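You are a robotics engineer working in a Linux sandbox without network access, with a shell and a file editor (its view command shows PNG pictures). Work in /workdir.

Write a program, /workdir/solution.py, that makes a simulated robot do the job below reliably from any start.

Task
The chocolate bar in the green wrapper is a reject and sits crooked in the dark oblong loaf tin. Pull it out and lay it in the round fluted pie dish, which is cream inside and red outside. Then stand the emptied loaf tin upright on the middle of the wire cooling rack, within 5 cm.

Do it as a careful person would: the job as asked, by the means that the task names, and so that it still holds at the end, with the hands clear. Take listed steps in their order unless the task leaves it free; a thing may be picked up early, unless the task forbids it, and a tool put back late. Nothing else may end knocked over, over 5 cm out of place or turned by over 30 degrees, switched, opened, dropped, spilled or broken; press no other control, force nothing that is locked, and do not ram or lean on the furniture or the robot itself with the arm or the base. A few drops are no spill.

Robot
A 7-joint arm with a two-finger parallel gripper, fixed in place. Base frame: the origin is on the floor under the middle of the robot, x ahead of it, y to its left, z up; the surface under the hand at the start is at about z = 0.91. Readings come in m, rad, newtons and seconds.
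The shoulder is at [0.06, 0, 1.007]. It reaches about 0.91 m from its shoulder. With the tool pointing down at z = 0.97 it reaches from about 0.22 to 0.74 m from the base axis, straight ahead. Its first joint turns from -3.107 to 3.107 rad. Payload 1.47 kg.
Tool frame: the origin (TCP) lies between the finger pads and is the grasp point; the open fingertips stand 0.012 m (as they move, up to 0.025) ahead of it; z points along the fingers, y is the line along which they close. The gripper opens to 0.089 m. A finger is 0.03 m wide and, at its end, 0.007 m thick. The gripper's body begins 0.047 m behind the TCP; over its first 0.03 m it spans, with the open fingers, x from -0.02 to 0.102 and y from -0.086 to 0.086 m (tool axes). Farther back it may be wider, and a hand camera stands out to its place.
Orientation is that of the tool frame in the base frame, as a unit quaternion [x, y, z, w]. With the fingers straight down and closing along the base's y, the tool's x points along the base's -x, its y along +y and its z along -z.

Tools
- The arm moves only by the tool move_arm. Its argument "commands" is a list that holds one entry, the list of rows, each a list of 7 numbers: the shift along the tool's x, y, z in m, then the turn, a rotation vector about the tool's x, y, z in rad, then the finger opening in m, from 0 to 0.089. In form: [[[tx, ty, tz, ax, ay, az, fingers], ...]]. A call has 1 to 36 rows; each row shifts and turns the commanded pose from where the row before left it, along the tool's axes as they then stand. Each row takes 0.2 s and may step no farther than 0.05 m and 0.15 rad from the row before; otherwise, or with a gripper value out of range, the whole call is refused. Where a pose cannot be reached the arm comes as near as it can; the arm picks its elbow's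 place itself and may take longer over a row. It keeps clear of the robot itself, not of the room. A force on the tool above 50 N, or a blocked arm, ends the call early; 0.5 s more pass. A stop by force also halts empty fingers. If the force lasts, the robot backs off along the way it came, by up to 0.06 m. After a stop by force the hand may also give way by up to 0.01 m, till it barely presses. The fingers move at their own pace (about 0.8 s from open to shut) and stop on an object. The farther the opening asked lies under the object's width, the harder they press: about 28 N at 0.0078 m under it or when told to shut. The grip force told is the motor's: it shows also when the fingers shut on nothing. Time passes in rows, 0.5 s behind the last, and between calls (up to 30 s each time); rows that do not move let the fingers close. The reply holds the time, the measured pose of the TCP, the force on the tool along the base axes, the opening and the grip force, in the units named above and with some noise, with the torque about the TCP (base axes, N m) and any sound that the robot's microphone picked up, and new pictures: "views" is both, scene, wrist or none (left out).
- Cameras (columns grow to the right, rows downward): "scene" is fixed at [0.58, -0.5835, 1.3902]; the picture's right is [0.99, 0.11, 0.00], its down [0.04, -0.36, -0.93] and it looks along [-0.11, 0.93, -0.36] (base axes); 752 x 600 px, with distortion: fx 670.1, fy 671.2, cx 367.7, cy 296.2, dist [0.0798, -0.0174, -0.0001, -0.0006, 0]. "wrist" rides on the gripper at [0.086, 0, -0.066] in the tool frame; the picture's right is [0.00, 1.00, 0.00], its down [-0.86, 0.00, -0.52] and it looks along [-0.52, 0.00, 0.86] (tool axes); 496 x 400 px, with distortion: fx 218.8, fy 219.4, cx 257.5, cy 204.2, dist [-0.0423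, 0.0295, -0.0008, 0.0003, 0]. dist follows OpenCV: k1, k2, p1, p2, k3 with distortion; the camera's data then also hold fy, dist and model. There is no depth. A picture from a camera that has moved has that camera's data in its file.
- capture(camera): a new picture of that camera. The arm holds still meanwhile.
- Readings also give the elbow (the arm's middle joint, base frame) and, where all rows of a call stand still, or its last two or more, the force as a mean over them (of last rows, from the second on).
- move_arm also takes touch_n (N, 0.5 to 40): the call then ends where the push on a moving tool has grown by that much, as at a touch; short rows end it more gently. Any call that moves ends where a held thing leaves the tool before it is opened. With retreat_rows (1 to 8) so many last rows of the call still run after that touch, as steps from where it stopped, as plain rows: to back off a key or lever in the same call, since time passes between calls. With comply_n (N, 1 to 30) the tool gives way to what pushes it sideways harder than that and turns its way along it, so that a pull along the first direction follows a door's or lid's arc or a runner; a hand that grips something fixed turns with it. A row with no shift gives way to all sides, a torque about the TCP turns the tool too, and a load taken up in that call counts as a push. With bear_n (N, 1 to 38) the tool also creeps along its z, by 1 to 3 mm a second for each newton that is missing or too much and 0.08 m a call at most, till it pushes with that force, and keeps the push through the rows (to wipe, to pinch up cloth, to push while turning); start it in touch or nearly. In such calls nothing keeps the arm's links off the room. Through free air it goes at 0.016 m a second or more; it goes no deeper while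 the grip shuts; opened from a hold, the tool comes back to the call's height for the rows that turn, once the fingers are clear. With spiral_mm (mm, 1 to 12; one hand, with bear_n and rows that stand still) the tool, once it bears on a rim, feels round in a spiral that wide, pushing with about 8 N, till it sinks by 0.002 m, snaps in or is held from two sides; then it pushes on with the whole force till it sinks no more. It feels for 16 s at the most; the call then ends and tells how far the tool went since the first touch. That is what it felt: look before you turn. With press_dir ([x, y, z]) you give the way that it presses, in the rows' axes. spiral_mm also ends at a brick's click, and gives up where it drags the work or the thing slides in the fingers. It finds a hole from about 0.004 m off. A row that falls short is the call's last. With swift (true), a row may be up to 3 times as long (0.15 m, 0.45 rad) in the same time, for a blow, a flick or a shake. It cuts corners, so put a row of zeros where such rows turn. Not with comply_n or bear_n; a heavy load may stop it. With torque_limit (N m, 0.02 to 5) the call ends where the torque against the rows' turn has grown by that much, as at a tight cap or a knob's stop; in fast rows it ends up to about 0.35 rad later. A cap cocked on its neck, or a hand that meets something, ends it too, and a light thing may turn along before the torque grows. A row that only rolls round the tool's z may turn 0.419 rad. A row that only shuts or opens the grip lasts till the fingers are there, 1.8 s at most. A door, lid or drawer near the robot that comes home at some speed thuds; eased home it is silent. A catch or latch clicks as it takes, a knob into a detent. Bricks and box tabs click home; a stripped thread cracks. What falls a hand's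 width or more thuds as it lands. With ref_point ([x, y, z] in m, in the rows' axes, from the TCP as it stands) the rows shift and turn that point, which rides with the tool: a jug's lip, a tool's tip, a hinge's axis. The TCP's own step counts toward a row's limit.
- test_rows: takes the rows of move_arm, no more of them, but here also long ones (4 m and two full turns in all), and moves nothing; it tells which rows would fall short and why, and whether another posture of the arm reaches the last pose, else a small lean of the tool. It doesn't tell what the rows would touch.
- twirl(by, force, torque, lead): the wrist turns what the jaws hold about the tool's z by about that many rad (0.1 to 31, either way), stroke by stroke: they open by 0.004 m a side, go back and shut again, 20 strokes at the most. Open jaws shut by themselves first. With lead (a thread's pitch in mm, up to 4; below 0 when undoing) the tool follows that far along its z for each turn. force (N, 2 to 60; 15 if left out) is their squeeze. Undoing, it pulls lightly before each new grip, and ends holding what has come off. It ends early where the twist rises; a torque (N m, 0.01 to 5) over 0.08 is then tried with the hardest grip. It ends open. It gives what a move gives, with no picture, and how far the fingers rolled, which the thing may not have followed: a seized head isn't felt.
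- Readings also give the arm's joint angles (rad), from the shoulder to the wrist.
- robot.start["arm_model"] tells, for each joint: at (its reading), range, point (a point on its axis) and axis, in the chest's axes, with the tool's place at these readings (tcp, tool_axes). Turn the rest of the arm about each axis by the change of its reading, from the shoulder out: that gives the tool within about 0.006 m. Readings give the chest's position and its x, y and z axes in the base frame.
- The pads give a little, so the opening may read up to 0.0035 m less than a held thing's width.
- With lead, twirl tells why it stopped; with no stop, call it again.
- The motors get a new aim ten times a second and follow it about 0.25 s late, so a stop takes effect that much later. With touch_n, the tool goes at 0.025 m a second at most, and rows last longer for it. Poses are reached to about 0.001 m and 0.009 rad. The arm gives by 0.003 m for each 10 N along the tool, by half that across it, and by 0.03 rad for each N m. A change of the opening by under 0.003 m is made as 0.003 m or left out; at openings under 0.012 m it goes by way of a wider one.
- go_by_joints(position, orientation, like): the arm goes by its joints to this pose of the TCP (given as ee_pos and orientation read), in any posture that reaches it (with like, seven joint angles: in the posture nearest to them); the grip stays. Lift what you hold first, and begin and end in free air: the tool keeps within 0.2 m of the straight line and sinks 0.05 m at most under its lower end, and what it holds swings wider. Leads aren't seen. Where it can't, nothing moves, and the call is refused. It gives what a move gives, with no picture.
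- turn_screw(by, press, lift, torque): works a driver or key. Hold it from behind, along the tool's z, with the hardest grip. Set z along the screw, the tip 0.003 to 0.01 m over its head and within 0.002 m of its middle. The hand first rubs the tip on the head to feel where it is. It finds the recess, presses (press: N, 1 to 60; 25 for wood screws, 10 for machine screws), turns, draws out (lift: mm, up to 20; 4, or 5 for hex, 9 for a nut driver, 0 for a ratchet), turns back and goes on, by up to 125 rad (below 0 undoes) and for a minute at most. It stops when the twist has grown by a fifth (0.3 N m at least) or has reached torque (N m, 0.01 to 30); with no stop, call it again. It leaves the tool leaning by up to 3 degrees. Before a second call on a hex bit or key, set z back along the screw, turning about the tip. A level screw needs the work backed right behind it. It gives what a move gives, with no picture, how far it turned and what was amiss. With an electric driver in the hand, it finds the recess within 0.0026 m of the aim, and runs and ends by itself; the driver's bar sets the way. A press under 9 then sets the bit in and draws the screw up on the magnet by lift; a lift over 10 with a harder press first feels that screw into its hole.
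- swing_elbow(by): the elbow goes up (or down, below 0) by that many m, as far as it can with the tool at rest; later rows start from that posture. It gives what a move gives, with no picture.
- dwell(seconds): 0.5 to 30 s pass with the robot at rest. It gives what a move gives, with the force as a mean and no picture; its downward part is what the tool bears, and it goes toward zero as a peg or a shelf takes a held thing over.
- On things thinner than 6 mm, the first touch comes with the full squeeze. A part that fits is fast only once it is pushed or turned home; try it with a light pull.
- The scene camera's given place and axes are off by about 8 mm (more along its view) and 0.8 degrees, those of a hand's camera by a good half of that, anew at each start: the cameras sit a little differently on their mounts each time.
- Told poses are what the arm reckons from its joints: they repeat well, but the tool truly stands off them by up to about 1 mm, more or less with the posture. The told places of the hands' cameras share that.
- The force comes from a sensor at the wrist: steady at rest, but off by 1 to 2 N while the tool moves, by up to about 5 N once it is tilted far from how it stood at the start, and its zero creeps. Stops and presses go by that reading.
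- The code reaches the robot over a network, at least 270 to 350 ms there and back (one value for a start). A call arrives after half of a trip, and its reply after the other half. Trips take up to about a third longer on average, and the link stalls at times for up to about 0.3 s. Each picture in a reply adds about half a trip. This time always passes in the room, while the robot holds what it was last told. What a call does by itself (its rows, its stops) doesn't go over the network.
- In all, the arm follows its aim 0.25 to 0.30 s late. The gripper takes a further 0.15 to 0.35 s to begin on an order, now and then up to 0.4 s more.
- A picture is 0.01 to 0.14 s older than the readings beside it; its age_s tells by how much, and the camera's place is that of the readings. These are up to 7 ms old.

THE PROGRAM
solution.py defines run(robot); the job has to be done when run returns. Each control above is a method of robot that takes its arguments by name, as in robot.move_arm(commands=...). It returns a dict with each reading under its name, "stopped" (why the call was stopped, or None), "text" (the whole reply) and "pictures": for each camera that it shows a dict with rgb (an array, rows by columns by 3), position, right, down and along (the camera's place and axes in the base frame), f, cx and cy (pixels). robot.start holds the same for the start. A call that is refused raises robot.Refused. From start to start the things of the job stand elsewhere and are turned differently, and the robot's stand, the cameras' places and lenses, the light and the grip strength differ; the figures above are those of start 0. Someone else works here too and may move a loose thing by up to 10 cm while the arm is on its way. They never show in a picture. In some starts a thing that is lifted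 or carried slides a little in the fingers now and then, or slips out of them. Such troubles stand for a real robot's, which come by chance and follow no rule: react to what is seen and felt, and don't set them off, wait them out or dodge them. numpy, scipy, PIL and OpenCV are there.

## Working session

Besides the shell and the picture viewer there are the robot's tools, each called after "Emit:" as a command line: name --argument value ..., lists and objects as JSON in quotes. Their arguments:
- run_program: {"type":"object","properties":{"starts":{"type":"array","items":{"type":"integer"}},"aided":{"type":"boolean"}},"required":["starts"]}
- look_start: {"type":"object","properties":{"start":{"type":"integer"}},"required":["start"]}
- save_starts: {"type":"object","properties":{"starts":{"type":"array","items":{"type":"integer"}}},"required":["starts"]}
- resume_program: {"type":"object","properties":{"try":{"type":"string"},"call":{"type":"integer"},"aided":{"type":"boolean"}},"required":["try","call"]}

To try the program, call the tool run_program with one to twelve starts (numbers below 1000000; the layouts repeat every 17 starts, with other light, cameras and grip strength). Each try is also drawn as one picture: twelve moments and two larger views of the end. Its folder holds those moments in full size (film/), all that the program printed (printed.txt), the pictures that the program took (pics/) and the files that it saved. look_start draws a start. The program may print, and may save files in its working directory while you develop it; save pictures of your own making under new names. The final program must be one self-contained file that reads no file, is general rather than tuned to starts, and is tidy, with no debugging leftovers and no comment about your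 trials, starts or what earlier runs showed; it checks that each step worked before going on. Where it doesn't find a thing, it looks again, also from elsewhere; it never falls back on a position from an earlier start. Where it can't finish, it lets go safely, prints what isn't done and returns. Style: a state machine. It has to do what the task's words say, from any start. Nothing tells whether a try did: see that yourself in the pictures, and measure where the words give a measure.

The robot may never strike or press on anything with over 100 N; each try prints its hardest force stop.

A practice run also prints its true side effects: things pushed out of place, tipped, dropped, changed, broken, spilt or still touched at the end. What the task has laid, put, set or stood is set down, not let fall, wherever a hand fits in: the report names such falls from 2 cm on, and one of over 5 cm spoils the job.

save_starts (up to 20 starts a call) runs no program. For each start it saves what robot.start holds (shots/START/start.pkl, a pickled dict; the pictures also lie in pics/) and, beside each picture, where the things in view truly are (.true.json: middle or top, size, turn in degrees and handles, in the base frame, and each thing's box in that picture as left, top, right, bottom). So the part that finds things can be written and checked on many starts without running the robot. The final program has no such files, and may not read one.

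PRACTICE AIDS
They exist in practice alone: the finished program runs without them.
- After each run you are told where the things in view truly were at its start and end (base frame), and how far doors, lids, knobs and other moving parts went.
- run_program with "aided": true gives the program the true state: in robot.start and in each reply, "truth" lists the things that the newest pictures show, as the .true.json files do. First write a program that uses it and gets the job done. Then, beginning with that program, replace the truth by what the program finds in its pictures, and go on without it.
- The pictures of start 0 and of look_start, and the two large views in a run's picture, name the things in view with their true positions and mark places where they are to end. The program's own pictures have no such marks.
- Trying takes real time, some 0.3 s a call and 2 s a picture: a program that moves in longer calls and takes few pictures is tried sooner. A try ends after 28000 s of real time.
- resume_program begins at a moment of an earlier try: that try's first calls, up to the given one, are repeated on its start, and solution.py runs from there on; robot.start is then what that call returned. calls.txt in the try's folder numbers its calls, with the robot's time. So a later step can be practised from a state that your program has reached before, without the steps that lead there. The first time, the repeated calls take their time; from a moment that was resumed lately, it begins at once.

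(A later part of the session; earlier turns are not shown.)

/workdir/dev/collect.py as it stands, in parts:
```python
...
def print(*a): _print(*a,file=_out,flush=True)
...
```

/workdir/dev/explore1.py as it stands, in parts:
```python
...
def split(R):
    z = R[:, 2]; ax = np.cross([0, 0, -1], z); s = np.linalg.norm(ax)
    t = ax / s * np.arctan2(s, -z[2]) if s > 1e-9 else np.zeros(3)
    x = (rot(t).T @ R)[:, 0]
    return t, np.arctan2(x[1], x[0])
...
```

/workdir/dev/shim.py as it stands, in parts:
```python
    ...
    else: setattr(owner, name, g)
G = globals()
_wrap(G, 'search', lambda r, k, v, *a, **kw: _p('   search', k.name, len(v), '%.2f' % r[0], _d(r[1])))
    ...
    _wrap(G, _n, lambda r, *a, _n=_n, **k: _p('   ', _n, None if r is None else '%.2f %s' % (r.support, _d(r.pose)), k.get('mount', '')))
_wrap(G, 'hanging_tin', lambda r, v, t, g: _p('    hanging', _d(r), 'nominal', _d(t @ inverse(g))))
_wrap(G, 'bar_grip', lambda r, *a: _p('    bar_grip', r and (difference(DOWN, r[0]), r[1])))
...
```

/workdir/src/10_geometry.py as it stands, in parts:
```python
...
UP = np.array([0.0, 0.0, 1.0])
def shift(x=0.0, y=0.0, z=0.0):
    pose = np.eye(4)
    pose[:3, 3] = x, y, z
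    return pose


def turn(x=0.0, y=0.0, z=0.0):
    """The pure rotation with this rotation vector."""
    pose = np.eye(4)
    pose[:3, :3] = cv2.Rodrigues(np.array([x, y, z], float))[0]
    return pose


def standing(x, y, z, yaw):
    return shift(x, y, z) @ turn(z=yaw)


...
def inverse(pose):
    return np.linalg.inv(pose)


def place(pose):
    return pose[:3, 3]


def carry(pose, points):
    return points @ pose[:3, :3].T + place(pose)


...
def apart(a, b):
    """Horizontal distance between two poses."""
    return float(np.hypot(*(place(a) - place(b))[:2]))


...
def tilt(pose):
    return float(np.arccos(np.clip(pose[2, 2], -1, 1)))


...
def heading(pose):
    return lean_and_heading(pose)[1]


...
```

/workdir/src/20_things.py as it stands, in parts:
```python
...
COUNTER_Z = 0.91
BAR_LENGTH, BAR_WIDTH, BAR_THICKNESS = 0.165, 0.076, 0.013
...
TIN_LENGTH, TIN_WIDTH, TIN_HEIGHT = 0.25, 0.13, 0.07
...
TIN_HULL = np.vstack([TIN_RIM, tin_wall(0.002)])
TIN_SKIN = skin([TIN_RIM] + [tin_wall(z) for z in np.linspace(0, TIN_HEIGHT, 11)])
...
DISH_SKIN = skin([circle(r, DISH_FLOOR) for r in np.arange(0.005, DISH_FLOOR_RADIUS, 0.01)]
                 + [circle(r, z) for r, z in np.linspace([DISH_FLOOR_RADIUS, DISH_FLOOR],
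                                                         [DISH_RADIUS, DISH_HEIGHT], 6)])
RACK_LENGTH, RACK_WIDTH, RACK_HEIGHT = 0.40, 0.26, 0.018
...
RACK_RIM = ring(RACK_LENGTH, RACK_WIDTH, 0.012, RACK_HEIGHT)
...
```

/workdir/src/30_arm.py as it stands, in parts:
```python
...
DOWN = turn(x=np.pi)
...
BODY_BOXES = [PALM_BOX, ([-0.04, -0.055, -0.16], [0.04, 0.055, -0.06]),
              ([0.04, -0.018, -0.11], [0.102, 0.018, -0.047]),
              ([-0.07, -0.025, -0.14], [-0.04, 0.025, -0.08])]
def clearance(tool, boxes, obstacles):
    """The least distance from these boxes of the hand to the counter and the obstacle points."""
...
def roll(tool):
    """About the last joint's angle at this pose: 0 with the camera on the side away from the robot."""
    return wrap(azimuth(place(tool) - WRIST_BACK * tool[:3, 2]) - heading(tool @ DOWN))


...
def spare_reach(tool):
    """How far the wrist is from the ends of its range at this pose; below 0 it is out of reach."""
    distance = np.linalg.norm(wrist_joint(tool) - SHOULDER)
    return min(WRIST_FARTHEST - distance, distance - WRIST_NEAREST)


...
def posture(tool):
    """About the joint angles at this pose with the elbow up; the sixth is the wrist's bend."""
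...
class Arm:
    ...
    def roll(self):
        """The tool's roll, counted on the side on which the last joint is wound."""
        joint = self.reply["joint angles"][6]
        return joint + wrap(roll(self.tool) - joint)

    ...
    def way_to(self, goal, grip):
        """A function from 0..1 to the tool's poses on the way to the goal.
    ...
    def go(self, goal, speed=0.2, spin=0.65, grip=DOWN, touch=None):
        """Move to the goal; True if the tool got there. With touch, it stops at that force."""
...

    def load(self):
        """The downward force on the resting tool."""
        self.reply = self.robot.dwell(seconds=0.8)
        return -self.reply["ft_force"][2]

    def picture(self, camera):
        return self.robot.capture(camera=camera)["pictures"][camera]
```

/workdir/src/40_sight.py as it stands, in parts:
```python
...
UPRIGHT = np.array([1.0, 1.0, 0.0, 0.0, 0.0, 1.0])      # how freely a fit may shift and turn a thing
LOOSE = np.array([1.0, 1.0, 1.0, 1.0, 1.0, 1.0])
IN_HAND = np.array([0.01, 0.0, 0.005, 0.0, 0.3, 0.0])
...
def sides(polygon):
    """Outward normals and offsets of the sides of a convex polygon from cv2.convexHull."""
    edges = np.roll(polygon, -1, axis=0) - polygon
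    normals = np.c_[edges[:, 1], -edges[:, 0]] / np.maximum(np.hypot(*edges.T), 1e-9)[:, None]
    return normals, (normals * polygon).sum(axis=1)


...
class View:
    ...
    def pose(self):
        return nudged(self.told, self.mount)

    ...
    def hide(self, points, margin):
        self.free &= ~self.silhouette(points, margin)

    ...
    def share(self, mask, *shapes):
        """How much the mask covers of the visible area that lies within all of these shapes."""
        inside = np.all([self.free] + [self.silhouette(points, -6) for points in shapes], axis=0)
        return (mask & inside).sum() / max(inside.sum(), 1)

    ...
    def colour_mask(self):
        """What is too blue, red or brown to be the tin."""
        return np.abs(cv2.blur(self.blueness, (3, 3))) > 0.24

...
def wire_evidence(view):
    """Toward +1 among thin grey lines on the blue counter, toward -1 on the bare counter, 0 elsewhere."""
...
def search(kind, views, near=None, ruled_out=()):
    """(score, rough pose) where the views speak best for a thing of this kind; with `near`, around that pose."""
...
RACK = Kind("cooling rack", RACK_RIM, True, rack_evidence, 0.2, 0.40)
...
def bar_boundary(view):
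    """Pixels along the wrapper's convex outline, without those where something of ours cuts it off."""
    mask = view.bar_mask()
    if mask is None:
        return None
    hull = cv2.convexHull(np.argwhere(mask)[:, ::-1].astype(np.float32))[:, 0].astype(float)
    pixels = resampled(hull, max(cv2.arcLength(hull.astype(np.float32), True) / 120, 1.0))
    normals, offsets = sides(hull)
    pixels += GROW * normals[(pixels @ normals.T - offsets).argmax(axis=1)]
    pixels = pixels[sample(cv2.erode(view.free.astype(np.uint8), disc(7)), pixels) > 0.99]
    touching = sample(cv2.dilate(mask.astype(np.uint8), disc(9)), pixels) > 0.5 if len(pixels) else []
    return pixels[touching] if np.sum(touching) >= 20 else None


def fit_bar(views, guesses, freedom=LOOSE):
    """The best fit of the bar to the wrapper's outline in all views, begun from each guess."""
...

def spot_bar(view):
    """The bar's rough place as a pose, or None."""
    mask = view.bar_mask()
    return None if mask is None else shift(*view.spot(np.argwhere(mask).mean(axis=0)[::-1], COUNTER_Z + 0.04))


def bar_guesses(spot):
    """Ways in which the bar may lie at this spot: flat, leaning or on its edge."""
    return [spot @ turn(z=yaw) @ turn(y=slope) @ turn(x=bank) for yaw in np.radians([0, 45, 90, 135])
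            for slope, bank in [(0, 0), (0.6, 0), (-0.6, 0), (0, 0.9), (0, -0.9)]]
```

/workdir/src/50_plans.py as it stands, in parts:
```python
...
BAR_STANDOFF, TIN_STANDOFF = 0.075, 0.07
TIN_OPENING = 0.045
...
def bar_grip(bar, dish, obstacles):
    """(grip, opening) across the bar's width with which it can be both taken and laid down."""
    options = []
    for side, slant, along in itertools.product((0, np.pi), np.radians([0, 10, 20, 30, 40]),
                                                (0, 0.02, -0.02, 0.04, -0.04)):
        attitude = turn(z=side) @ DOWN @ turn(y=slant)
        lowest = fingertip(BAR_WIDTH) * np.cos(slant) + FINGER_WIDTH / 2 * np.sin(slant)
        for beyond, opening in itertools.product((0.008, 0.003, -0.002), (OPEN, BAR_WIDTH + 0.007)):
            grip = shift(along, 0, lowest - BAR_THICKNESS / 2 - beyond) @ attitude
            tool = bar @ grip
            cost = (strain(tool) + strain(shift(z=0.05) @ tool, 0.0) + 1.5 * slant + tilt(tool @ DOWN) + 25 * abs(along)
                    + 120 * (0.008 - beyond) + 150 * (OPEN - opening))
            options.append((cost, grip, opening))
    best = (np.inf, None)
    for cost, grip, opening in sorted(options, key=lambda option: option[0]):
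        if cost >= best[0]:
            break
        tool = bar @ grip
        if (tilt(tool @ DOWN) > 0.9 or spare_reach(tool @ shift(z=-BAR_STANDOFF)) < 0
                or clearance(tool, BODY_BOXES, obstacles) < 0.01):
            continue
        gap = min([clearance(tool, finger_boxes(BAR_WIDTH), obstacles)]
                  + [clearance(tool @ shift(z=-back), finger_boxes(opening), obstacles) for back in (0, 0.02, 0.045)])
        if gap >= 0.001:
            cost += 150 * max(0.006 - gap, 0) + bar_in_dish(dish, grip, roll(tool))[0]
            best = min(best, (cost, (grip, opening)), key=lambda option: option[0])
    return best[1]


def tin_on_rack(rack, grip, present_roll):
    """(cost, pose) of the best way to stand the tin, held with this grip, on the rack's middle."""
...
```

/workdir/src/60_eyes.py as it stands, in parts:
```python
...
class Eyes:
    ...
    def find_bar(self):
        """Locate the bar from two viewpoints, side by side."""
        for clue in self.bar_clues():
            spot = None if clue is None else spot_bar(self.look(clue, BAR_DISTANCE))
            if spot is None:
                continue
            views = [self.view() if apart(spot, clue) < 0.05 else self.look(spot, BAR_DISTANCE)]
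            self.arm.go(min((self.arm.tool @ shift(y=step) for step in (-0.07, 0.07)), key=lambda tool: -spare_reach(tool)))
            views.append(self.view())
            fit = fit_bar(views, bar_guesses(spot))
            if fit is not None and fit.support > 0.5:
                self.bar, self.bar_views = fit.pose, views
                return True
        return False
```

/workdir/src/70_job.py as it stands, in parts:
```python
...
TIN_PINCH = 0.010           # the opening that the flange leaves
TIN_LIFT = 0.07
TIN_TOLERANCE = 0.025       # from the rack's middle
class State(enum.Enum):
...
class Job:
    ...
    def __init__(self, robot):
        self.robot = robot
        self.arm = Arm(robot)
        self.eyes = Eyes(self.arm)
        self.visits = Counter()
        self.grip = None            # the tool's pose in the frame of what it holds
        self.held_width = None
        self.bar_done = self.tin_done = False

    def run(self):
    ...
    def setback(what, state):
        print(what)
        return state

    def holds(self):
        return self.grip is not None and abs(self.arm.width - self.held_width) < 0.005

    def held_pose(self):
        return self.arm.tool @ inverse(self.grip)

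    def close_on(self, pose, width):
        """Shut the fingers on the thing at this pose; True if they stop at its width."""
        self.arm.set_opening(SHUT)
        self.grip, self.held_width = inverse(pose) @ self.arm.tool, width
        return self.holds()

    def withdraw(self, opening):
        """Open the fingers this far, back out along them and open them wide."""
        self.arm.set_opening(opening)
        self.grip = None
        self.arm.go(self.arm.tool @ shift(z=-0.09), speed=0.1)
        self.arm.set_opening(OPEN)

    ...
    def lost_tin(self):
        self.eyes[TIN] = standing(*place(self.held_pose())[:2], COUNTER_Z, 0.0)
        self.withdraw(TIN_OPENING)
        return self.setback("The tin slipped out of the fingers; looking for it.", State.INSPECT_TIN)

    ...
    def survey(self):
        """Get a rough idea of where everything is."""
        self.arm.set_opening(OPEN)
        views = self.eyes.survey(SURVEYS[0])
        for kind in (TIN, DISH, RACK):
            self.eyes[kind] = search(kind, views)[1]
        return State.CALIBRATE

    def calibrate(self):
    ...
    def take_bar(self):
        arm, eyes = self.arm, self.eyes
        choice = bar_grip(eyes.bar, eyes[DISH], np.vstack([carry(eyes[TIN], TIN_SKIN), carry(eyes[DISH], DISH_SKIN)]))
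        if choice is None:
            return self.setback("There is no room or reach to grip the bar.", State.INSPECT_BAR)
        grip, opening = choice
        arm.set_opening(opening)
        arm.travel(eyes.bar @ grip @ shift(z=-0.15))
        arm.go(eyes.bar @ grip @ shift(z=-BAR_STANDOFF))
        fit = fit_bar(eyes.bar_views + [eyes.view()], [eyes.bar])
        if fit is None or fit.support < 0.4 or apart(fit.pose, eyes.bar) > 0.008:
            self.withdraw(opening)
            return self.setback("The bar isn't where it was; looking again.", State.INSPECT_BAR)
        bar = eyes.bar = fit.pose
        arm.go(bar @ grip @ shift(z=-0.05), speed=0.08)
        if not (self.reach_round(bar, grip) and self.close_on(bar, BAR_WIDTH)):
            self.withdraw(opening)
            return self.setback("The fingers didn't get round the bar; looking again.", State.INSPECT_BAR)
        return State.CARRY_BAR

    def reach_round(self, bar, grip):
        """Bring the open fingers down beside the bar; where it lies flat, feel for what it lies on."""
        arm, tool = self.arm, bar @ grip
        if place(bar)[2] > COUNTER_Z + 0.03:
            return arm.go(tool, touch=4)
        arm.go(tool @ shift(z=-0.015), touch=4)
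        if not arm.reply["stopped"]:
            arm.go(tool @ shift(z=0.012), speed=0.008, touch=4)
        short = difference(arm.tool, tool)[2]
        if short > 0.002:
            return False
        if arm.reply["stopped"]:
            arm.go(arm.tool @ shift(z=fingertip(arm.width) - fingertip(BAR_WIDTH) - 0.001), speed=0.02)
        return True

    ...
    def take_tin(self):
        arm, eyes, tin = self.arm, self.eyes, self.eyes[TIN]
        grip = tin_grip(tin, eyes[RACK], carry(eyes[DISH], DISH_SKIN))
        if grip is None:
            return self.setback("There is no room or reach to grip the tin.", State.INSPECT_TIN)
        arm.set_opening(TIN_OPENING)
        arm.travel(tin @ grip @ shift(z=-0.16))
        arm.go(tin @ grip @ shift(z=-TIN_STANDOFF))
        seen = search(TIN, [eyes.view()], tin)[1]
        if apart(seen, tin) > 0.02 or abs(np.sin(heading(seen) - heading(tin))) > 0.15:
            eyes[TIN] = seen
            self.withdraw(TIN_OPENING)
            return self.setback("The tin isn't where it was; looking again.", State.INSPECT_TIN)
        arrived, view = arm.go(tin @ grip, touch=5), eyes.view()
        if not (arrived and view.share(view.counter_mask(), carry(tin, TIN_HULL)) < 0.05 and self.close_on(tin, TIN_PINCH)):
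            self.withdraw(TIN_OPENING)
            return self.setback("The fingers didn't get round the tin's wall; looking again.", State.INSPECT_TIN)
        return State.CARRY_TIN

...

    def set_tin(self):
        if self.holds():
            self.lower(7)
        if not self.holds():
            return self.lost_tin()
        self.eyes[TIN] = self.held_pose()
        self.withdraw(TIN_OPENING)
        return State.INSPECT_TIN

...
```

```bash
cd /workdir && python3 - <<'E'
s=open('src/40_sight.py').read()
s=s.replace('''    normals, offsets = sides(hull)
    pixels += GROW * normals[(pixels @ normals.T - offsets).argmax(axis=1)]
''','')
s=s.replace('''def spot_bar(view):''','''def fit_resting_bar(views, guesses):
    """Like fit_bar, but a bar that is low and about level is taken to lie flat, and not under the counter."""
    fit = fit_bar(views, guesses)
    if fit is not None and lies_low(fit.pose) and tilt(fit.pose) < 0.2:
        flat = fit_bar(views, [standing(*place(fit.pose), heading(fit.pose))], LEVEL)
        if flat.support > fit.support - 0.1:
            flat.pose[2, 3] = max(flat.pose[2, 3], COUNTER_Z + BAR_THICKNESS / 2)
            return flat
    return fit


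def lies_low(bar):
    return place(bar)[2] < COUNTER_Z + 0.03


def spot_bar(view):''')
s=s.replace("LOOSE = np.array(","LEVEL = np.array([1.0, 1.0, 1.0, 0.0, 0.0, 1.0])\nLOOSE = np.array(")
open('src/40_sight.py','w').write(s)

s=open('src/30_arm.py').read()
a=s.index('    def load(self):'); b=s.index('    def picture(')
s=s[:a]+'''    def wrench(self):
        """The force and the torque on the resting tool, as two rows in the tool's axes."""
        self.reply = self.robot.dwell(seconds=0.8)
        return np.array([self.reply["ft_force"], self.reply["moment"]]) @ self.tool[:3, :3]

'''+s[b:]
open('src/30_arm.py','w').write(s)

s=open('src/50_plans.py').read()
s=s.replace("itertools.product((0.008, 0.003, -0.002),","itertools.product((0.008, 0.003, -0.002, -0.005),")
s+='''

def slackened(tool, grip):
    """The held tin's pose after as much sliding out and swinging about the flange as does no harm."""
    side = np.sign(place(grip)[1])
    flange = shift(0, side * TIN_WIDTH / 2, TIN_HEIGHT)
    return tool @ shift(z=0.02) @ inverse(grip) @ flange @ turn(x=side * 0.1) @ inverse(flange)
'''
open('src/50_plans.py','w').write(s)

s=open('src/60_eyes.py').read()
s=s.replace("fit = fit_bar(views, bar_guesses(spot))","fit = fit_resting_bar(views, bar_guesses(spot))")
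open('src/60_eyes.py','w').write(s)

s=open('src/70_job.py').read()
s=s.replace("fit = fit_bar(eyes.bar_views + [eyes.view()], [eyes.bar])","fit = fit_resting_bar(eyes.bar_views + [eyes.view()], [eyes.bar])")
s=s.replace("if place(bar)[2] > COUNTER_Z + 0.03:","if not lies_low(bar):")
s=s.replace('''            self.eyes[kind] = search(kind, views)[1]
''','''            self.eyes[kind] = search(kind, views)[1]
        self.eyes.bar = next((spot for spot in map(spot_bar, views) if spot is not None), None)
''')
a=s.index('        arm.go(tin @ grip @ shift(z=-TIN_STANDOFF))'); b=s.index('    def set_tin')
s=s[:a]+'''        for back, touch in [(TIN_STANDOFF, None), (0.0, 5)]:
            arrived, view = arm.go(tin @ grip @ shift(z=-back), touch=touch), eyes.view()
            if not arrived or view.share(view.colour_mask(), carry(tin, TIN_HULL)) > 0.05:
                self.withdraw(TIN_OPENING)
                return self.setback("The tin isn't where it was; looking again.", State.INSPECT_TIN)
        self.empty_wrench = arm.wrench()
        if not self.close_on(tin, TIN_PINCH):
            self.withdraw(TIN_OPENING)
            return self.setback("The fingers didn't shut on the tin's wall; looking again.", State.INSPECT_TIN)
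        return State.CARRY_TIN

    def carry_tin(self):
        """Take the tin over the rack in short stages; if it sags or touches, to the nearer end of the way."""
        arm, eyes = self.arm, self.eyes
        arm.go(shift(z=max(COUNTER_Z + TIN_LIFT - place(self.held_pose())[2], 0.0)) @ arm.tool, speed=0.05)
        goal = shift(z=TIN_LIFT - RACK_HEIGHT) @ tin_on_rack(eyes[RACK], self.grip, arm.roll)[1] @ self.grip
        way = arm.way_to(goal, self.grip)
        stages = int(max(apart(self.held_pose(), eyes[RACK]) / 0.05, abs(roll(goal) - arm.roll) / 0.4)) + 1
        for part in np.linspace(0, 1, stages + 1):
            if part > 0:
                arm.go(way(part), speed=0.1, spin=0.4, grip=self.grip)
            view = eyes.view()
            hangs_well = self.tin_hangs_well(view)
            if not self.holds():
                return self.lost_tin()
            if not hangs_well:
                if 0 < part < 1:
                    arm.go(shift(z=0.04) @ arm.tool, speed=0.05)
                    arm.go(shift(z=0.04) @ way(round(part)), speed=0.08, spin=0.4, grip=self.grip)
                return self.setback("The tin doesn't hang level and free; setting it down.", State.SET_TIN)
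        view.hide(carry(self.held_pose(), TIN_HULL), 10)
        if view.share(wire_evidence(view) < -0.5, carry(eyes[RACK], RACK_RIM)) > 0.2:
            eyes[RACK] = search(RACK, [view], eyes[RACK])[1]
        if apart(eyes[RACK], self.held_pose()) > TIN_TOLERANCE:
            return self.setback("The rack isn't under the tin; following it.", State.CARRY_TIN)
        return State.SET_TIN

    def tin_hangs_well(self, view):
        """The tin fills its place in the picture, and the hand bears its weight where its middle should be."""
        tin, tool = self.held_pose(), self.arm.tool
        force, torque = (self.arm.wrench() - self.empty_wrench) @ tool[:3, :3].T
        weight = -force[2]
        bearing = shift(*place(tool) + np.cross(torque, UP) / max(weight, 1.0))
        sag = view.share(view.colour_mask(), carry(tin, TIN_HULL), carry(slackened(tool, self.grip), TIN_HULL))
        DEBUG('    hang', force, (place(bearing) - place(tin))[:2] @ tin[:2, :2], sag)
        return sag < 0.04 and weight > 2.5 and np.hypot(*force[:2]) < 2.0 and apart(bearing, tin) < 0.035

'''+s[b:]
s=s.replace("        self.held_width = None\n","        self.held_width = None\n        self.empty_wrench = None\n")
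open('src/70_job.py','w').write(s)
s=open('dev/shim.py').read()
s='\n'.join(l for l in s.split('\n') if "'hanging_tin'" not in l and "'load'" not in l).replace("G = globals()","G = globals(); DEBUG = _p")
open('dev/shim.py','w').write(s)
E
dev/build.sh dev/shim.py; cd dev; python3 - <<'E'
from lib import *
bar=standing(0.5928,0.5263,0.9165,np.radians(42.4)); dish=standing(0.6795,0.2152,.91,0); tin=standing(.37,.056,.91,np.radians(-97))
ob=np.vstack([carry(tin,TIN_SKIN),carry(dish,DISH_SKIN)])
r=bar_grip(bar,dish,ob); print(r and (r[0],r[1]))
for side in (0,np.pi):
  for sl in (0,10,20,30,40):
    t=bar@turn(z=side)@DOWN@turn(y=np.radians(sl)); print(side,sl,'%.3f %.3f %.3f'%(spare_reach(t),spare_reach(shift(z=.05)@t),spare_reach(t@shift(z=-.075))),np.round(posture(t),2),clearance(t,BODY_BOXES,ob))
E
```

```text
1278 solution.py
(array([[ 0.9397,  0.    ,  0.342 ,  0.    ],
       [ 0.    , -1.    , -0.    ,  0.    ],
       [ 0.342 ,  0.    , -0.9397,  0.0194],
       [ 0.    ,  0.    ,  0.    ,  1.    ]]), 0.089)
0 0 -0.053 -0.066 -0.074 [0.78 1.16 0.   0.4  0.   1.58 0.04] 0.05349999999999999
0 10 -0.008 -0.021 -0.016 [0.78 1.08 0.   0.58 0.   1.31 0.04] 0.04931300083823509
0 20 0.034 0.022 0.041 [0.78 0.79 0.   1.15 0.   0.85 0.04] 0.04382515031042422
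0 30 0.072 0.062 0.095 [0.78 0.68 0.   1.43 0.   0.51 0.05] 0.03720319397786853
0 40 0.104 0.097 0.142 [0.78 0.64 0.   1.61 0.   0.2  0.05] 0.022788422771460426
3.141592653589793 0 -0.053 -0.066 -0.074 [ 0.78  1.16  0.    0.4   0.    1.58 -3.1 ] 0.05349999999999999
3.141592653589793 10 -0.098 -0.111 -0.130 [ 0.78  1.17  0.    0.4   0.    1.75 -3.1 ] 0.04931300083823509
3.141592653589793 20 -0.142 -0.154 -0.185 [ 0.78  1.18  0.    0.4   0.    1.91 -3.11] 0.04382515031042422
3.141592653589793 30 -0.184 -0.196 -0.236 [ 0.77  1.2   0.    0.4   0.    2.07 -3.11] 0.03720319397786853
3.141592653589793 40 -0.224 -0.234 -0.283 [ 0.77  1.22  0.    0.4   0.    2.22 -3.11] 0.022788422771460426
```

Emit:
run_program --starts '[154,144,155,156,157,158]'

```text
start 154: the program ran to its end; ended at 202 s after 109 calls; force stops 0; side effects: none; picture: runs/008_start154/film.png
truly, at the start (base frame, m): chocolate bar middle [0.591, 0.525, 0.919], turned -137.0 degrees; pie dish top [0.678, 0.216, 0.917], turned -176.0 degrees; loaf tin middle [0.37, 0.056, 0.945], turned -97.0 degrees; rack top [0.575, -0.308, 0.928], turned -89.0 degrees
truly, at the end (base frame, m): chocolate bar middle [0.68, 0.214, 0.924], turned -161.0 degrees; pie dish top [0.678, 0.216, 0.917], turned -176.0 degrees; loaf tin middle [0.574, -0.306, 0.963], turned 90.0 degrees; pie dish middle [0.678, 0.216, 0.932], turned -176.0 degrees; cooker-side drawer middle [0.456, 0.18, 0.771], slid to 0.0 (shut 0.0, open 0.38)
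truly, parts that move: cooker-side drawer slides from 0 (shut) to 380 (open) mm: 0 at the start, 0 to 0 on the way, 0 at the end; cooker oven dial turns from 0 (shut) to 260 (open) degrees: 0 at the start, 0 to 0 on the way, 0 at the end; cooker front right knob turns from 180 (shut) to 0 (open) degrees: 180 at the start, 180 to 180 on the way, 180 at the end; cooker back right knob turns from 180 (shut) to 0 (open) degrees: 180 at the start, 180 to 180 on the way, 180 at the end; microwave timer dial turns from 0 (shut) to 270 (open) degrees: 0 at the start, 0 to 0 on the way, 0 at the end; microwave power dial turns from -60 (shut) to 60 (open) degrees: 60 at the start, 60 to 60 on the way, 60 at the end
Done: the bar lies in the dish and the tin stands on the middle of the rack.

start 144: the program ran to its end; ended at 283 s after 149 calls; force stops 0; side effects: none; picture: runs/008_start144/film.png
truly, at the start (base frame, m): chocolate bar middle [0.466, -0.02, 0.964], turned -91.0 degrees; pie dish top [0.51, 0.258, 0.917], turned 0.0 degrees; loaf tin middle [0.468, 0.001, 0.945], turned -1.0 degrees; rack top [0.429, -0.239, 0.928], turned -1.0 degrees; pie dish middle [0.51, 0.258, 0.932], turned 0.0 degrees
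truly, at the end (base frame, m): chocolate bar middle [0.51, 0.257, 0.924], turned -75.0 degrees; pie dish top [0.51, 0.258, 0.917], turned 0.0 degrees; loaf tin middle [0.431, -0.245, 0.963], turned -2.0 degrees; rack top [0.429, -0.239, 0.928], turned -1.0 degrees; pie dish middle [0.51, 0.258, 0.932], turned 0.0 degrees; cooker-side drawer middle [0.456, 0.18, 0.771], slid to 0.0 (shut 0.0, open 0.38)
truly, parts that move: cooker oven dial turns from 0 (shut) to 260 (open) degrees: 0 at the start, 0 to 0 on the way, 0 at the end; corner drawer slides from 0 (shut) to 380 (open) mm: 0 at the start, 0 to 0 on the way, 0 at the end; cooker-side drawer slides from 0 (shut) to 380 (open) mm: 0 at the start, 0 to 0 on the way, 0 at the end; cooker front right knob turns from 180 (shut) to 0 (open) degrees: 180 at the start, 180 to 180 on the way, 180 at the end; microwave timer dial turns from 0 (shut) to 270 (open) degrees: 0 at the start, 0 to 0 on the way, 0 at the end; microwave power dial turns from -60 (shut) to 60 (open) degrees: 60 at the start, 60 to 60 on the way, 60 at the end
The tin slipped out of the fingers; looking for it.
The tin isn't where it was; looking again.
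The tin doesn't hang level and free; setting it down.
Done: the bar lies in the dish and the tin stands on the middle of the rack.

start 155: the program ran to its end; ended at 211 s after 118 calls; force stops 0; side effects: none; picture: runs/008_start155/film.png
truly, at the start (base frame, m): chocolate bar middle [0.352, 0.568, 0.964], turned -132.0 degrees; pie dish top [0.081, 0.528, 0.917], turned 46.0 degrees; loaf tin middle [0.367, 0.584, 0.945], turned -42.0 degrees; rack top [0.635, 0.236, 0.928], turned 134.0 degrees; cooling rack middle [0.635, 0.236, 0.919], turned 134.0 degrees; corner drawer middle [0.453, 0.262, 0.77], slid to 0.0 (shut 0.0, open 0.38)
truly, at the end (base frame, m): chocolate bar middle [0.082, 0.527, 0.924], turned -137.0 degrees; pie dish top [0.082, 0.528, 0.917], turned 46.0 degrees; loaf tin middle [0.637, 0.237, 0.963], turned -45.0 degrees; pie dish middle [0.082, 0.528, 0.933], turned 46.0 degrees; cooker oven dial middle [-0.102, 0.594, 0.857], turned to 0.0 degrees (shut 0.0, open 260.0)
truly, parts that move: corner drawer slides from 0 (shut) to 380 (open) mm: 0 at the start, 0 to 0 on the way, 0 at the end; cooker oven dial turns from 0 (shut) to 260 (open) degrees: 0 at the start, 0 to 0 on the way, 0 at the end; cooker front right knob turns from 180 (shut) to 0 (open) degrees: 180 at the start, 180 to 180 on the way, 180 at the end; microwave power dial turns from -60 (shut) to 60 (open) degrees: 60 at the start, 60 to 60 on the way, 60 at the end; microwave timer dial turns from 0 (shut) to 270 (open) degrees: 0 at the start, 0 to 0 on the way, 0 at the end
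The tin isn't where it was; looking again.
Done: the bar lies in the dish and the tin stands on the middle of the rack.

start 156: the program ran to its end; ended at 179 s after 100 calls; force stops 0; side effects: none; picture: runs/008_start156/film.png
truly, at the start (base frame, m): chocolate bar middle [0.34, 0.381, 0.964], turned -45.0 degrees; pie dish top [0.16, 0.55, 0.917], turned -134.0 degrees; loaf tin middle [0.325, 0.396, 0.945], turned 45.0 degrees; rack top [0.573, 0.234, 0.928], turned -45.0 degrees; pie dish middle [0.16, 0.55, 0.932], turned -134.0 degrees; cooker oven dial middle [-0.102, 0.594, 0.857], turned to 0.0 degrees (shut 0.0, open 260.0)
truly, at the end (base frame, m): chocolate bar middle [0.162, 0.551, 0.924], turned -41.0 degrees; pie dish top [0.16, 0.55, 0.917], turned -134.0 degrees; loaf tin middle [0.576, 0.237, 0.963], turned -45.0 degrees; pie dish middle [0.16, 0.55, 0.932], turned -134.0 degrees; cooker oven dial middle [-0.102, 0.594, 0.857], turned to 0.0 degrees (shut 0.0, open 260.0); cooker front right knob middle [-0.195, 0.687, 0.857], turned to 180.0 degrees (shut 180.0, open 0.0)
truly, parts that move: cooker oven dial turns from 0 (shut) to 260 (open) degrees: 0 at the start, 0 to 0 on the way, 0 at the end; corner drawer slides from 0 (shut) to 380 (open) mm: 0 at the start, 0 to 0 on the way, 0 at the end; cooker front right knob turns from 180 (shut) to 0 (open) degrees: 180 at the start, 180 to 180 on the way, 180 at the end
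Done: the bar lies in the dish and the tin stands on the middle of the rack.

start 157: the program ran to its end; ended at 193 s after 105 calls; force stops 0; side effects: none; picture: runs/008_start157/film.png
truly, at the start (base frame, m): chocolate bar middle [0.45, 0.234, 0.964], turned -54.0 degrees; pie dish top [0.23, 0.593, 0.917], turned 146.0 degrees; loaf tin middle [0.438, 0.251, 0.945], turned 36.0 degrees; rack top [0.776, 0.105, 0.928], turned -39.0 degrees; pie dish middle [0.23, 0.593, 0.932], turned 146.0 degrees; cooker-side drawer middle [0.23, 0.485, 0.771], slid to 0.0 (shut 0.0, open 0.38); cooker oven dial middle [-0.066, 0.559, 0.857], turned to 0.0 degrees (shut 0.0, open 260.0)
truly, at the end (base frame, m): chocolate bar middle [0.231, 0.594, 0.924], turned -31.0 degrees; pie dish top [0.23, 0.593, 0.917], turned 146.0 degrees; loaf tin middle [0.774, 0.107, 0.963], turned -40.0 degrees; pie dish middle [0.23, 0.593, 0.932], turned 146.0 degrees; cooker-side drawer middle [0.23, 0.485, 0.771], slid to 0.0 (shut 0.0, open 0.38); cooker oven dial middle [-0.066, 0.559, 0.857], turned to 0.0 degrees (shut 0.0, open 260.0)
truly, parts that move: cooker-side drawer slides from 0 (shut) to 380 (open) mm: 0 at the start, 0 to 0 on the way, 0 at the end; cooker oven dial turns from 0 (shut) to 260 (open) degrees: 0 at the start, 0 to 0 on the way, 0 at the end; corner drawer slides from 0 (shut) to 380 (open) mm: 0 at the start, 0 to 0 on the way, 0 at the end; cooker front right knob turns from 180 (shut) to 0 (open) degrees: 180 at the start, 180 to 180 on the way, 180 at the end; microwave power dial turns from -60 (shut) to 60 (open) degrees: 60 at the start, 60 to 60 on the way, 60 at the end; microwave timer dial turns from 0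 (shut) to 270 (open) degrees: 0 at the start, 0 to 0 on the way, 0 at the end; microwave door turns from 0 (shut) to 92 (open) degrees: 0 at the start, 0 to 0 on the way, 0 at the end
Done: the bar lies in the dish and the tin stands on the middle of the rack.

start 158: the program ran to its end; ended at 188 s after 99 calls; force stops 0; side effects: none; picture: runs/008_start158/film.png
truly, at the start (base frame, m): chocolate bar middle [0.452, -0.411, 0.964], turned -135.0 degrees; pie dish top [0.608, -0.185, 0.917], turned -122.0 degrees; loaf tin middle [0.467, -0.396, 0.945], turned -45.0 degrees; rack top [0.253, -0.557, 0.928], turned 134.0 degrees; cooling rack middle [0.253, -0.557, 0.919], turned 134.0 degrees; batter bowl middle [-0.13, -0.663, 0.978], turned -111.0 degrees
truly, at the end (base frame, m): chocolate bar middle [0.607, -0.186, 0.924], turned -124.0 degrees; pie dish top [0.608, -0.185, 0.917], turned -122.0 degrees; loaf tin middle [0.257, -0.56, 0.963], turned -75.0 degrees; pie dish middle [0.608, -0.185, 0.932], turned -122.0 degrees; cooker oven dial middle [0.665, 0.031, 0.857], turned to 0.0 degrees (shut 0.0, open 260.0); cooker-side drawer middle [0.591, -0.266, 0.771], slid to 0.0 (shut 0.0, open 0.38); cooker front right knob middle [0.758, 0.124, 0.857], turned to 180.0 degrees (shut 180.0, open 0.0)
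truly, parts that move: cooker-side drawer slides from 0 (shut) to 380 (open) mm: 0 at the start, 0 to 0 on the way, 0 at the end; cooker oven dial turns from 0 (shut) to 260 (open) degrees: 0 at the start, 0 to 0 on the way, 0 at the end; cooker front right knob turns from 180 (shut) to 0 (open) degrees: 180 at the start, 180 to 180 on the way, 180 at the end; microwave timer dial turns from 0 (shut) to 270 (open) degrees: 0 at the start, 0 to 0 on the way, 0 at the end; microwave power dial turns from -60 (shut) to 60 (open) degrees: 60 at the start, 60 to 60 on the way, 60 at the end
Done: the bar lies in the dish and the tin stands on the middle of the rack.
```

```bash
cd /workdir && awk '/== TAKE_TIN/{c++} c>=1' runs/008_start144/out.txt | grep -vE "pic |travel|search" | sed -E 's/ j\[[^]]*\]//' | cut -c1-170 | head -90; echo ====; awk '/== TAKE_BAR/{c++} c>=1' runs/008_start154/out.txt | head -26 | cut -c1-200; grep -h " hang " runs/008_start15*/out.txt | tr -d '[]' | awk '{printf "%.1f %.1f %.1f  %.3f %.3f %.3f\n",$2,$3,$4,$5,$6,$7}' | python3 -c "
import sys,numpy as np
a=np.loadtxt(sys.stdin);print(a.mean(0).round(3),a.std(0).round(3),a.min(0),a.max(0))"
```

```text
== TAKE_TIN
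  open 0.045 0.0455 None
  go True [-0.  0. -0.  1.  2.  5.] None t109.3 F[0.0, 0.3, 0.0] w0.0455 
    share 0.000
  go True [ 0. -0. -0. -1. -0. -5.] 5 t113.9 F[-0.2, 0.2, 0.3] w0.0455 
    share 0.000
  open 0.0 0.01 None
== CARRY_TIN
  go True [-0. -0.  1. -6. -1.  2.]  t122.0 F[0.0, 0.1, -3.8] w0.01 
    share 0.000
    hang [ 0.101  -0.1003 -4.1991] [ 0.0008 -0.0081] 0.0
  go True [-0. -0.  1. -1.  1.  3.]  t126.7 F[0.1, 0.4, -3.6] w0.01 
    share 0.000
    hang [ 0.101   0.0997 -3.9991] [0.0031 0.0043] 0.0
  go False [ -3.  23. -10.  -2.   3.   3.]  t130.4 F[0.1, 0.6, 0.0] w0.0 stopped in row 4: the held thing left the tool; the commande
    share 0.195
    hang [ 0.2997  0.0994 -0.0994] [ 0.0294 -0.0451] 0.1946394269608459
  open 0.045 0.0444 None
  go True [ 0. -0.  0. -0. -0. -0.]  t137.9 F[-0.3, 0.2, -0.2] w0.0448 
  open 0.089 0.0888 None
== INSPECT_TIN
    fit_tin 0.74 (0.4613 -0.0562 0.9100 h-2.2 t0.0) 
== TAKE_TIN
  open 0.045 0.0451 None
  go True [-0.  0.  0. -1.  0.  2.] None t154.3 F[-0.2, 0.0, 0.1] w0.0451 
    share 0.112
  open 0.045 0.0451 None
  go True [ 0.  0.  0.  0. -0. -0.]  t159.2 F[0.1, 0.0, -0.3] w0.0451 
  open 0.089 0.0888 None
== INSPECT_TIN
  go True [ 0.  0. -0.  0. -0. -0.]  t163.4 F[0.2, 0.2, -0.1] w0.0888 
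    fit_tin 0.90 (0.5171 -0.0390 0.9100 h1.4 t0.0) 
    fit_tin 0.98 (0.5175 -0.0385 0.9100 h1.4 t0.0) 
== TAKE_TIN
  open 0.045 0.0451 None
  go True [ 0. -0. -0.  5. -5. -3.] None t180.6 F[0.0, -0.1, 0.0] w0.0451 
    share 0.000
  go True [ 0.  0. -0. -1.  0. -4.] 5 t185.2 F[0.5, 0.2, 0.0] w0.0451 
    share 0.000
  open 0.0 0.01 None
== CARRY_TIN
  go True [-0.  0.  1. -8. -2.  0.]  t193.0 F[0.2, 0.4, -1.5] w0.0092 
    share 0.343
    hang [ 0.2     0.3002 -0.7012] [-0.004  -0.2059] 0.34312021595237213
== SET_TIN
  go False [-0. 32. 74. -0.  2.  2.] 7 t196.8 F[-0.2, 0.7, -1.9] w0.0092 stopped in row 3: the force on the tool changed by as much a
  open 0.045 0.0448 None
  go True [-0.  0.  0. -0. -0.  0.]  t201.9 F[0.0, 0.4, 0.0] w0.0444 
  open 0.089 0.0888 None
== INSPECT_TIN
    fit_tin 1.00 (0.5209 -0.0724 0.9201 h-179.3 t10.6) 
== TAKE_TIN
  open 0.045 0.0448 None
  go True [ 0.  1. -1. -0. -4.  1.] None t219.2 F[0.3, 0.0, 0.2] w0.0448 
    share 0.000
  go True [ 0. -0. -0. -0. -4.  1.] 5 t223.6 F[0.4, 0.1, 0.0] w0.0448 
    share 0.000
  open 0.0 0.01 None
== CARRY_TIN
  go True [-0. -1. -0. -0. -0.  0.]  t232.7 F[0.2, 0.1, -4.1] w0.01 
    share 0.000
    hang [-0.3003 -0.0004 -4.098 ] [ 0.0109 -0.0049] 0.0
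  go True [-0. -0. -0. -2.  1. -3.]  t237.5 F[0.1, 0.3, -3.8] w0.01 
    share 0.000
    hang [-0.3029  0.0105 -3.8083] [ 0.0128 -0.0108] 0.0
  go True [ 0.  0. -0. -0.  0.  2.]  t242.4 F[0.4, 0.5, -3.9] w0.01 
    share 0.000
    hang [-0.0036  0.3183 -4.0186] [ 0.0005 -0.0151] 0.0
  go True [ 0. -0.  0.  2. -1. -2.]  t247.2 F[0.0, 0.4, -3.8] w0.01 
    share 0.000
    hang [-0.4063  0.2291 -3.8273] [ 0.0148 -0.0157] 0.0
  go True [ 0. -1. -0. -1.  2.  3.]  t252.0 F[0.1, 0.5, -3.9] w0.01 
    share 0.000
    hang [-0.2071  0.2394 -4.0358] [ 0.0044 -0.0072] 0.0
    share 0.000
== SET_TIN
  go False [-0.  9. 24. -2.  2. -0.] 7 t259.3 F[-0.2, 0.4, -3.4] w0.0107 stopped in row 21: the force on the tool changed by as much 
  open 0.045 0.0448 None
  go True [-0. -0. -0. -0.  0.  0.]  t264.4 F[0.0, 0.0, 0.3] w0.0448 
  open 0.089 0.0888 None
== INSPECT_TIN
  go True [ 0.  1.  1. -0. -2.  2.]  t268.9 F[0.2, 0.4, 0.1] w0.0888 
    fit_tin 0.88 (0.4316 -0.2452 0.9280 h-2.0 t0.0) 
== INSPECT_BAR
    fit_dish 0.94 (0.5096 0.2569 0.9100 h0.0 t0.0) 
  go True [ 1. -0.  1.  3.  0.  2.]  t282.5 F[0.6, -0.1, 0.4] w0.0888 
    fit_bar 0.96 (0.5107 0.2571 0.9216 h104.6 t5.2) 
    fit_bar 0.95 (0.5105 0.2572 0.9205 h104.5 t0.0) 
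====
== TAKE_BAR
    bar_grip (array([ 0.    ,  0.    , -0.0194,  0.    ,  0.3491, -0.    ]), 0.089)
  open 0.089 0.0888 None
  go True [-0. -0. -0.  3.  3.  1.]  t48.7 j[ 0.78  0.54  0.02  1.11 -0.03  1.15  0.05] F[0.2, 0.1, 0.3] w0.0888 
  travel True [0.5545 0.4915 1.0768] [0.79 0.53 0.   1.12 0.   1.14 0.04] t48.7 j[ 0.78  0.54  0.02  1.11 -0.03  1.15  0.05] F[0.2, 0.1, 0.3] w0.0888 
  go True [-0. -0.  0. -1.  1. -8.]  t51.0 j[ 0.77  0.64  0.02  1.16 -0.03  1.    0.06] F[0.1, -0.1, 0.2] w0.0888 
  pic 12 wrist
    fit_bar 0.96 (0.5914 0.5257 0.9160 h42.6 t1.1) 
    fit_bar 0.94 (0.5911 0.5254 0.9160 h42.6 t0.0) 
  go True [-0.  1.  0.  2. -1.  3.]  t53.9 j[ 0.77  0.67  0.02  1.17 -0.04  0.96  0.06] F[0.4, 0.1, 0.3] w0.0888 
  go True [ 0. -1.  0.  2. -1.  3.] 4 t56.3 j[ 0.77  0.74  0.02  1.15 -0.04  0.9   0.06] F[0.0, -0.1, 0.4] w0.0888 
  go True [-1. -0.  4.  0. -0.  0.] 4 t60.8 j[ 0.77  0.8   0.02  1.11 -0.04  0.89  0.06] F[-0.7, -0.8, 4.1] w0.0891 
  open 0.0 0.0756 None
== CARRY_BAR
  go False [ 3.  1. -8. -5.  7.  1.]  t66.3 j[ 0.77  0.8   0.03  0.92 -0.04  1.08  0.06] F[0.1, 0.1, -0.9] w0.0756 
  go True [-0. -0.  0. -3. -1. -0.]  t71.0 j[ 0.41  0.36 -0.1   1.43  0.05  1.   -0.02] F[0.0, 0.3, -0.8] w0.0756 
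  pic 13 wrist
    fit_bar 0.84 (0.6783 0.2155 1.0375 h19.3 t4.0) 
    fit_dish 0.89 (0.6774 0.2161 0.9100 h0.0 t0.0) 
    share 0.000
== LAY_BAR
  go True [-0. -0. -1.  4.  2.  3.]  t74.2 j[ 0.42  0.38 -0.1   1.58  0.04  0.83 -0.02] F[0.2, 0.2, -0.4] w0.0756 
  pic 14 wrist
    share 0.012
  go False [-8.  0. 20. -2. -2. -0.] 4 t80.2 j[ 0.45  0.44 -0.13  1.67  0.08  0.68 -0.05] F[0.1, 0.0, 0.9] w0.0756 stopped in row 24: the force on the tool changed by as much 
  open 0.089 0.0888 None
[ 1.020e-01  1.310e-01 -3.979e+00 -0.000e+00 -3.000e-03  2.000e-03] [0.198 0.222 0.258 0.007 0.014 0.009] [-0.2   -0.4   -4.6   -0.014 -0.026  0.   ] [ 0.6    0.5   -3.5    0.014  0.025  0.039]
```

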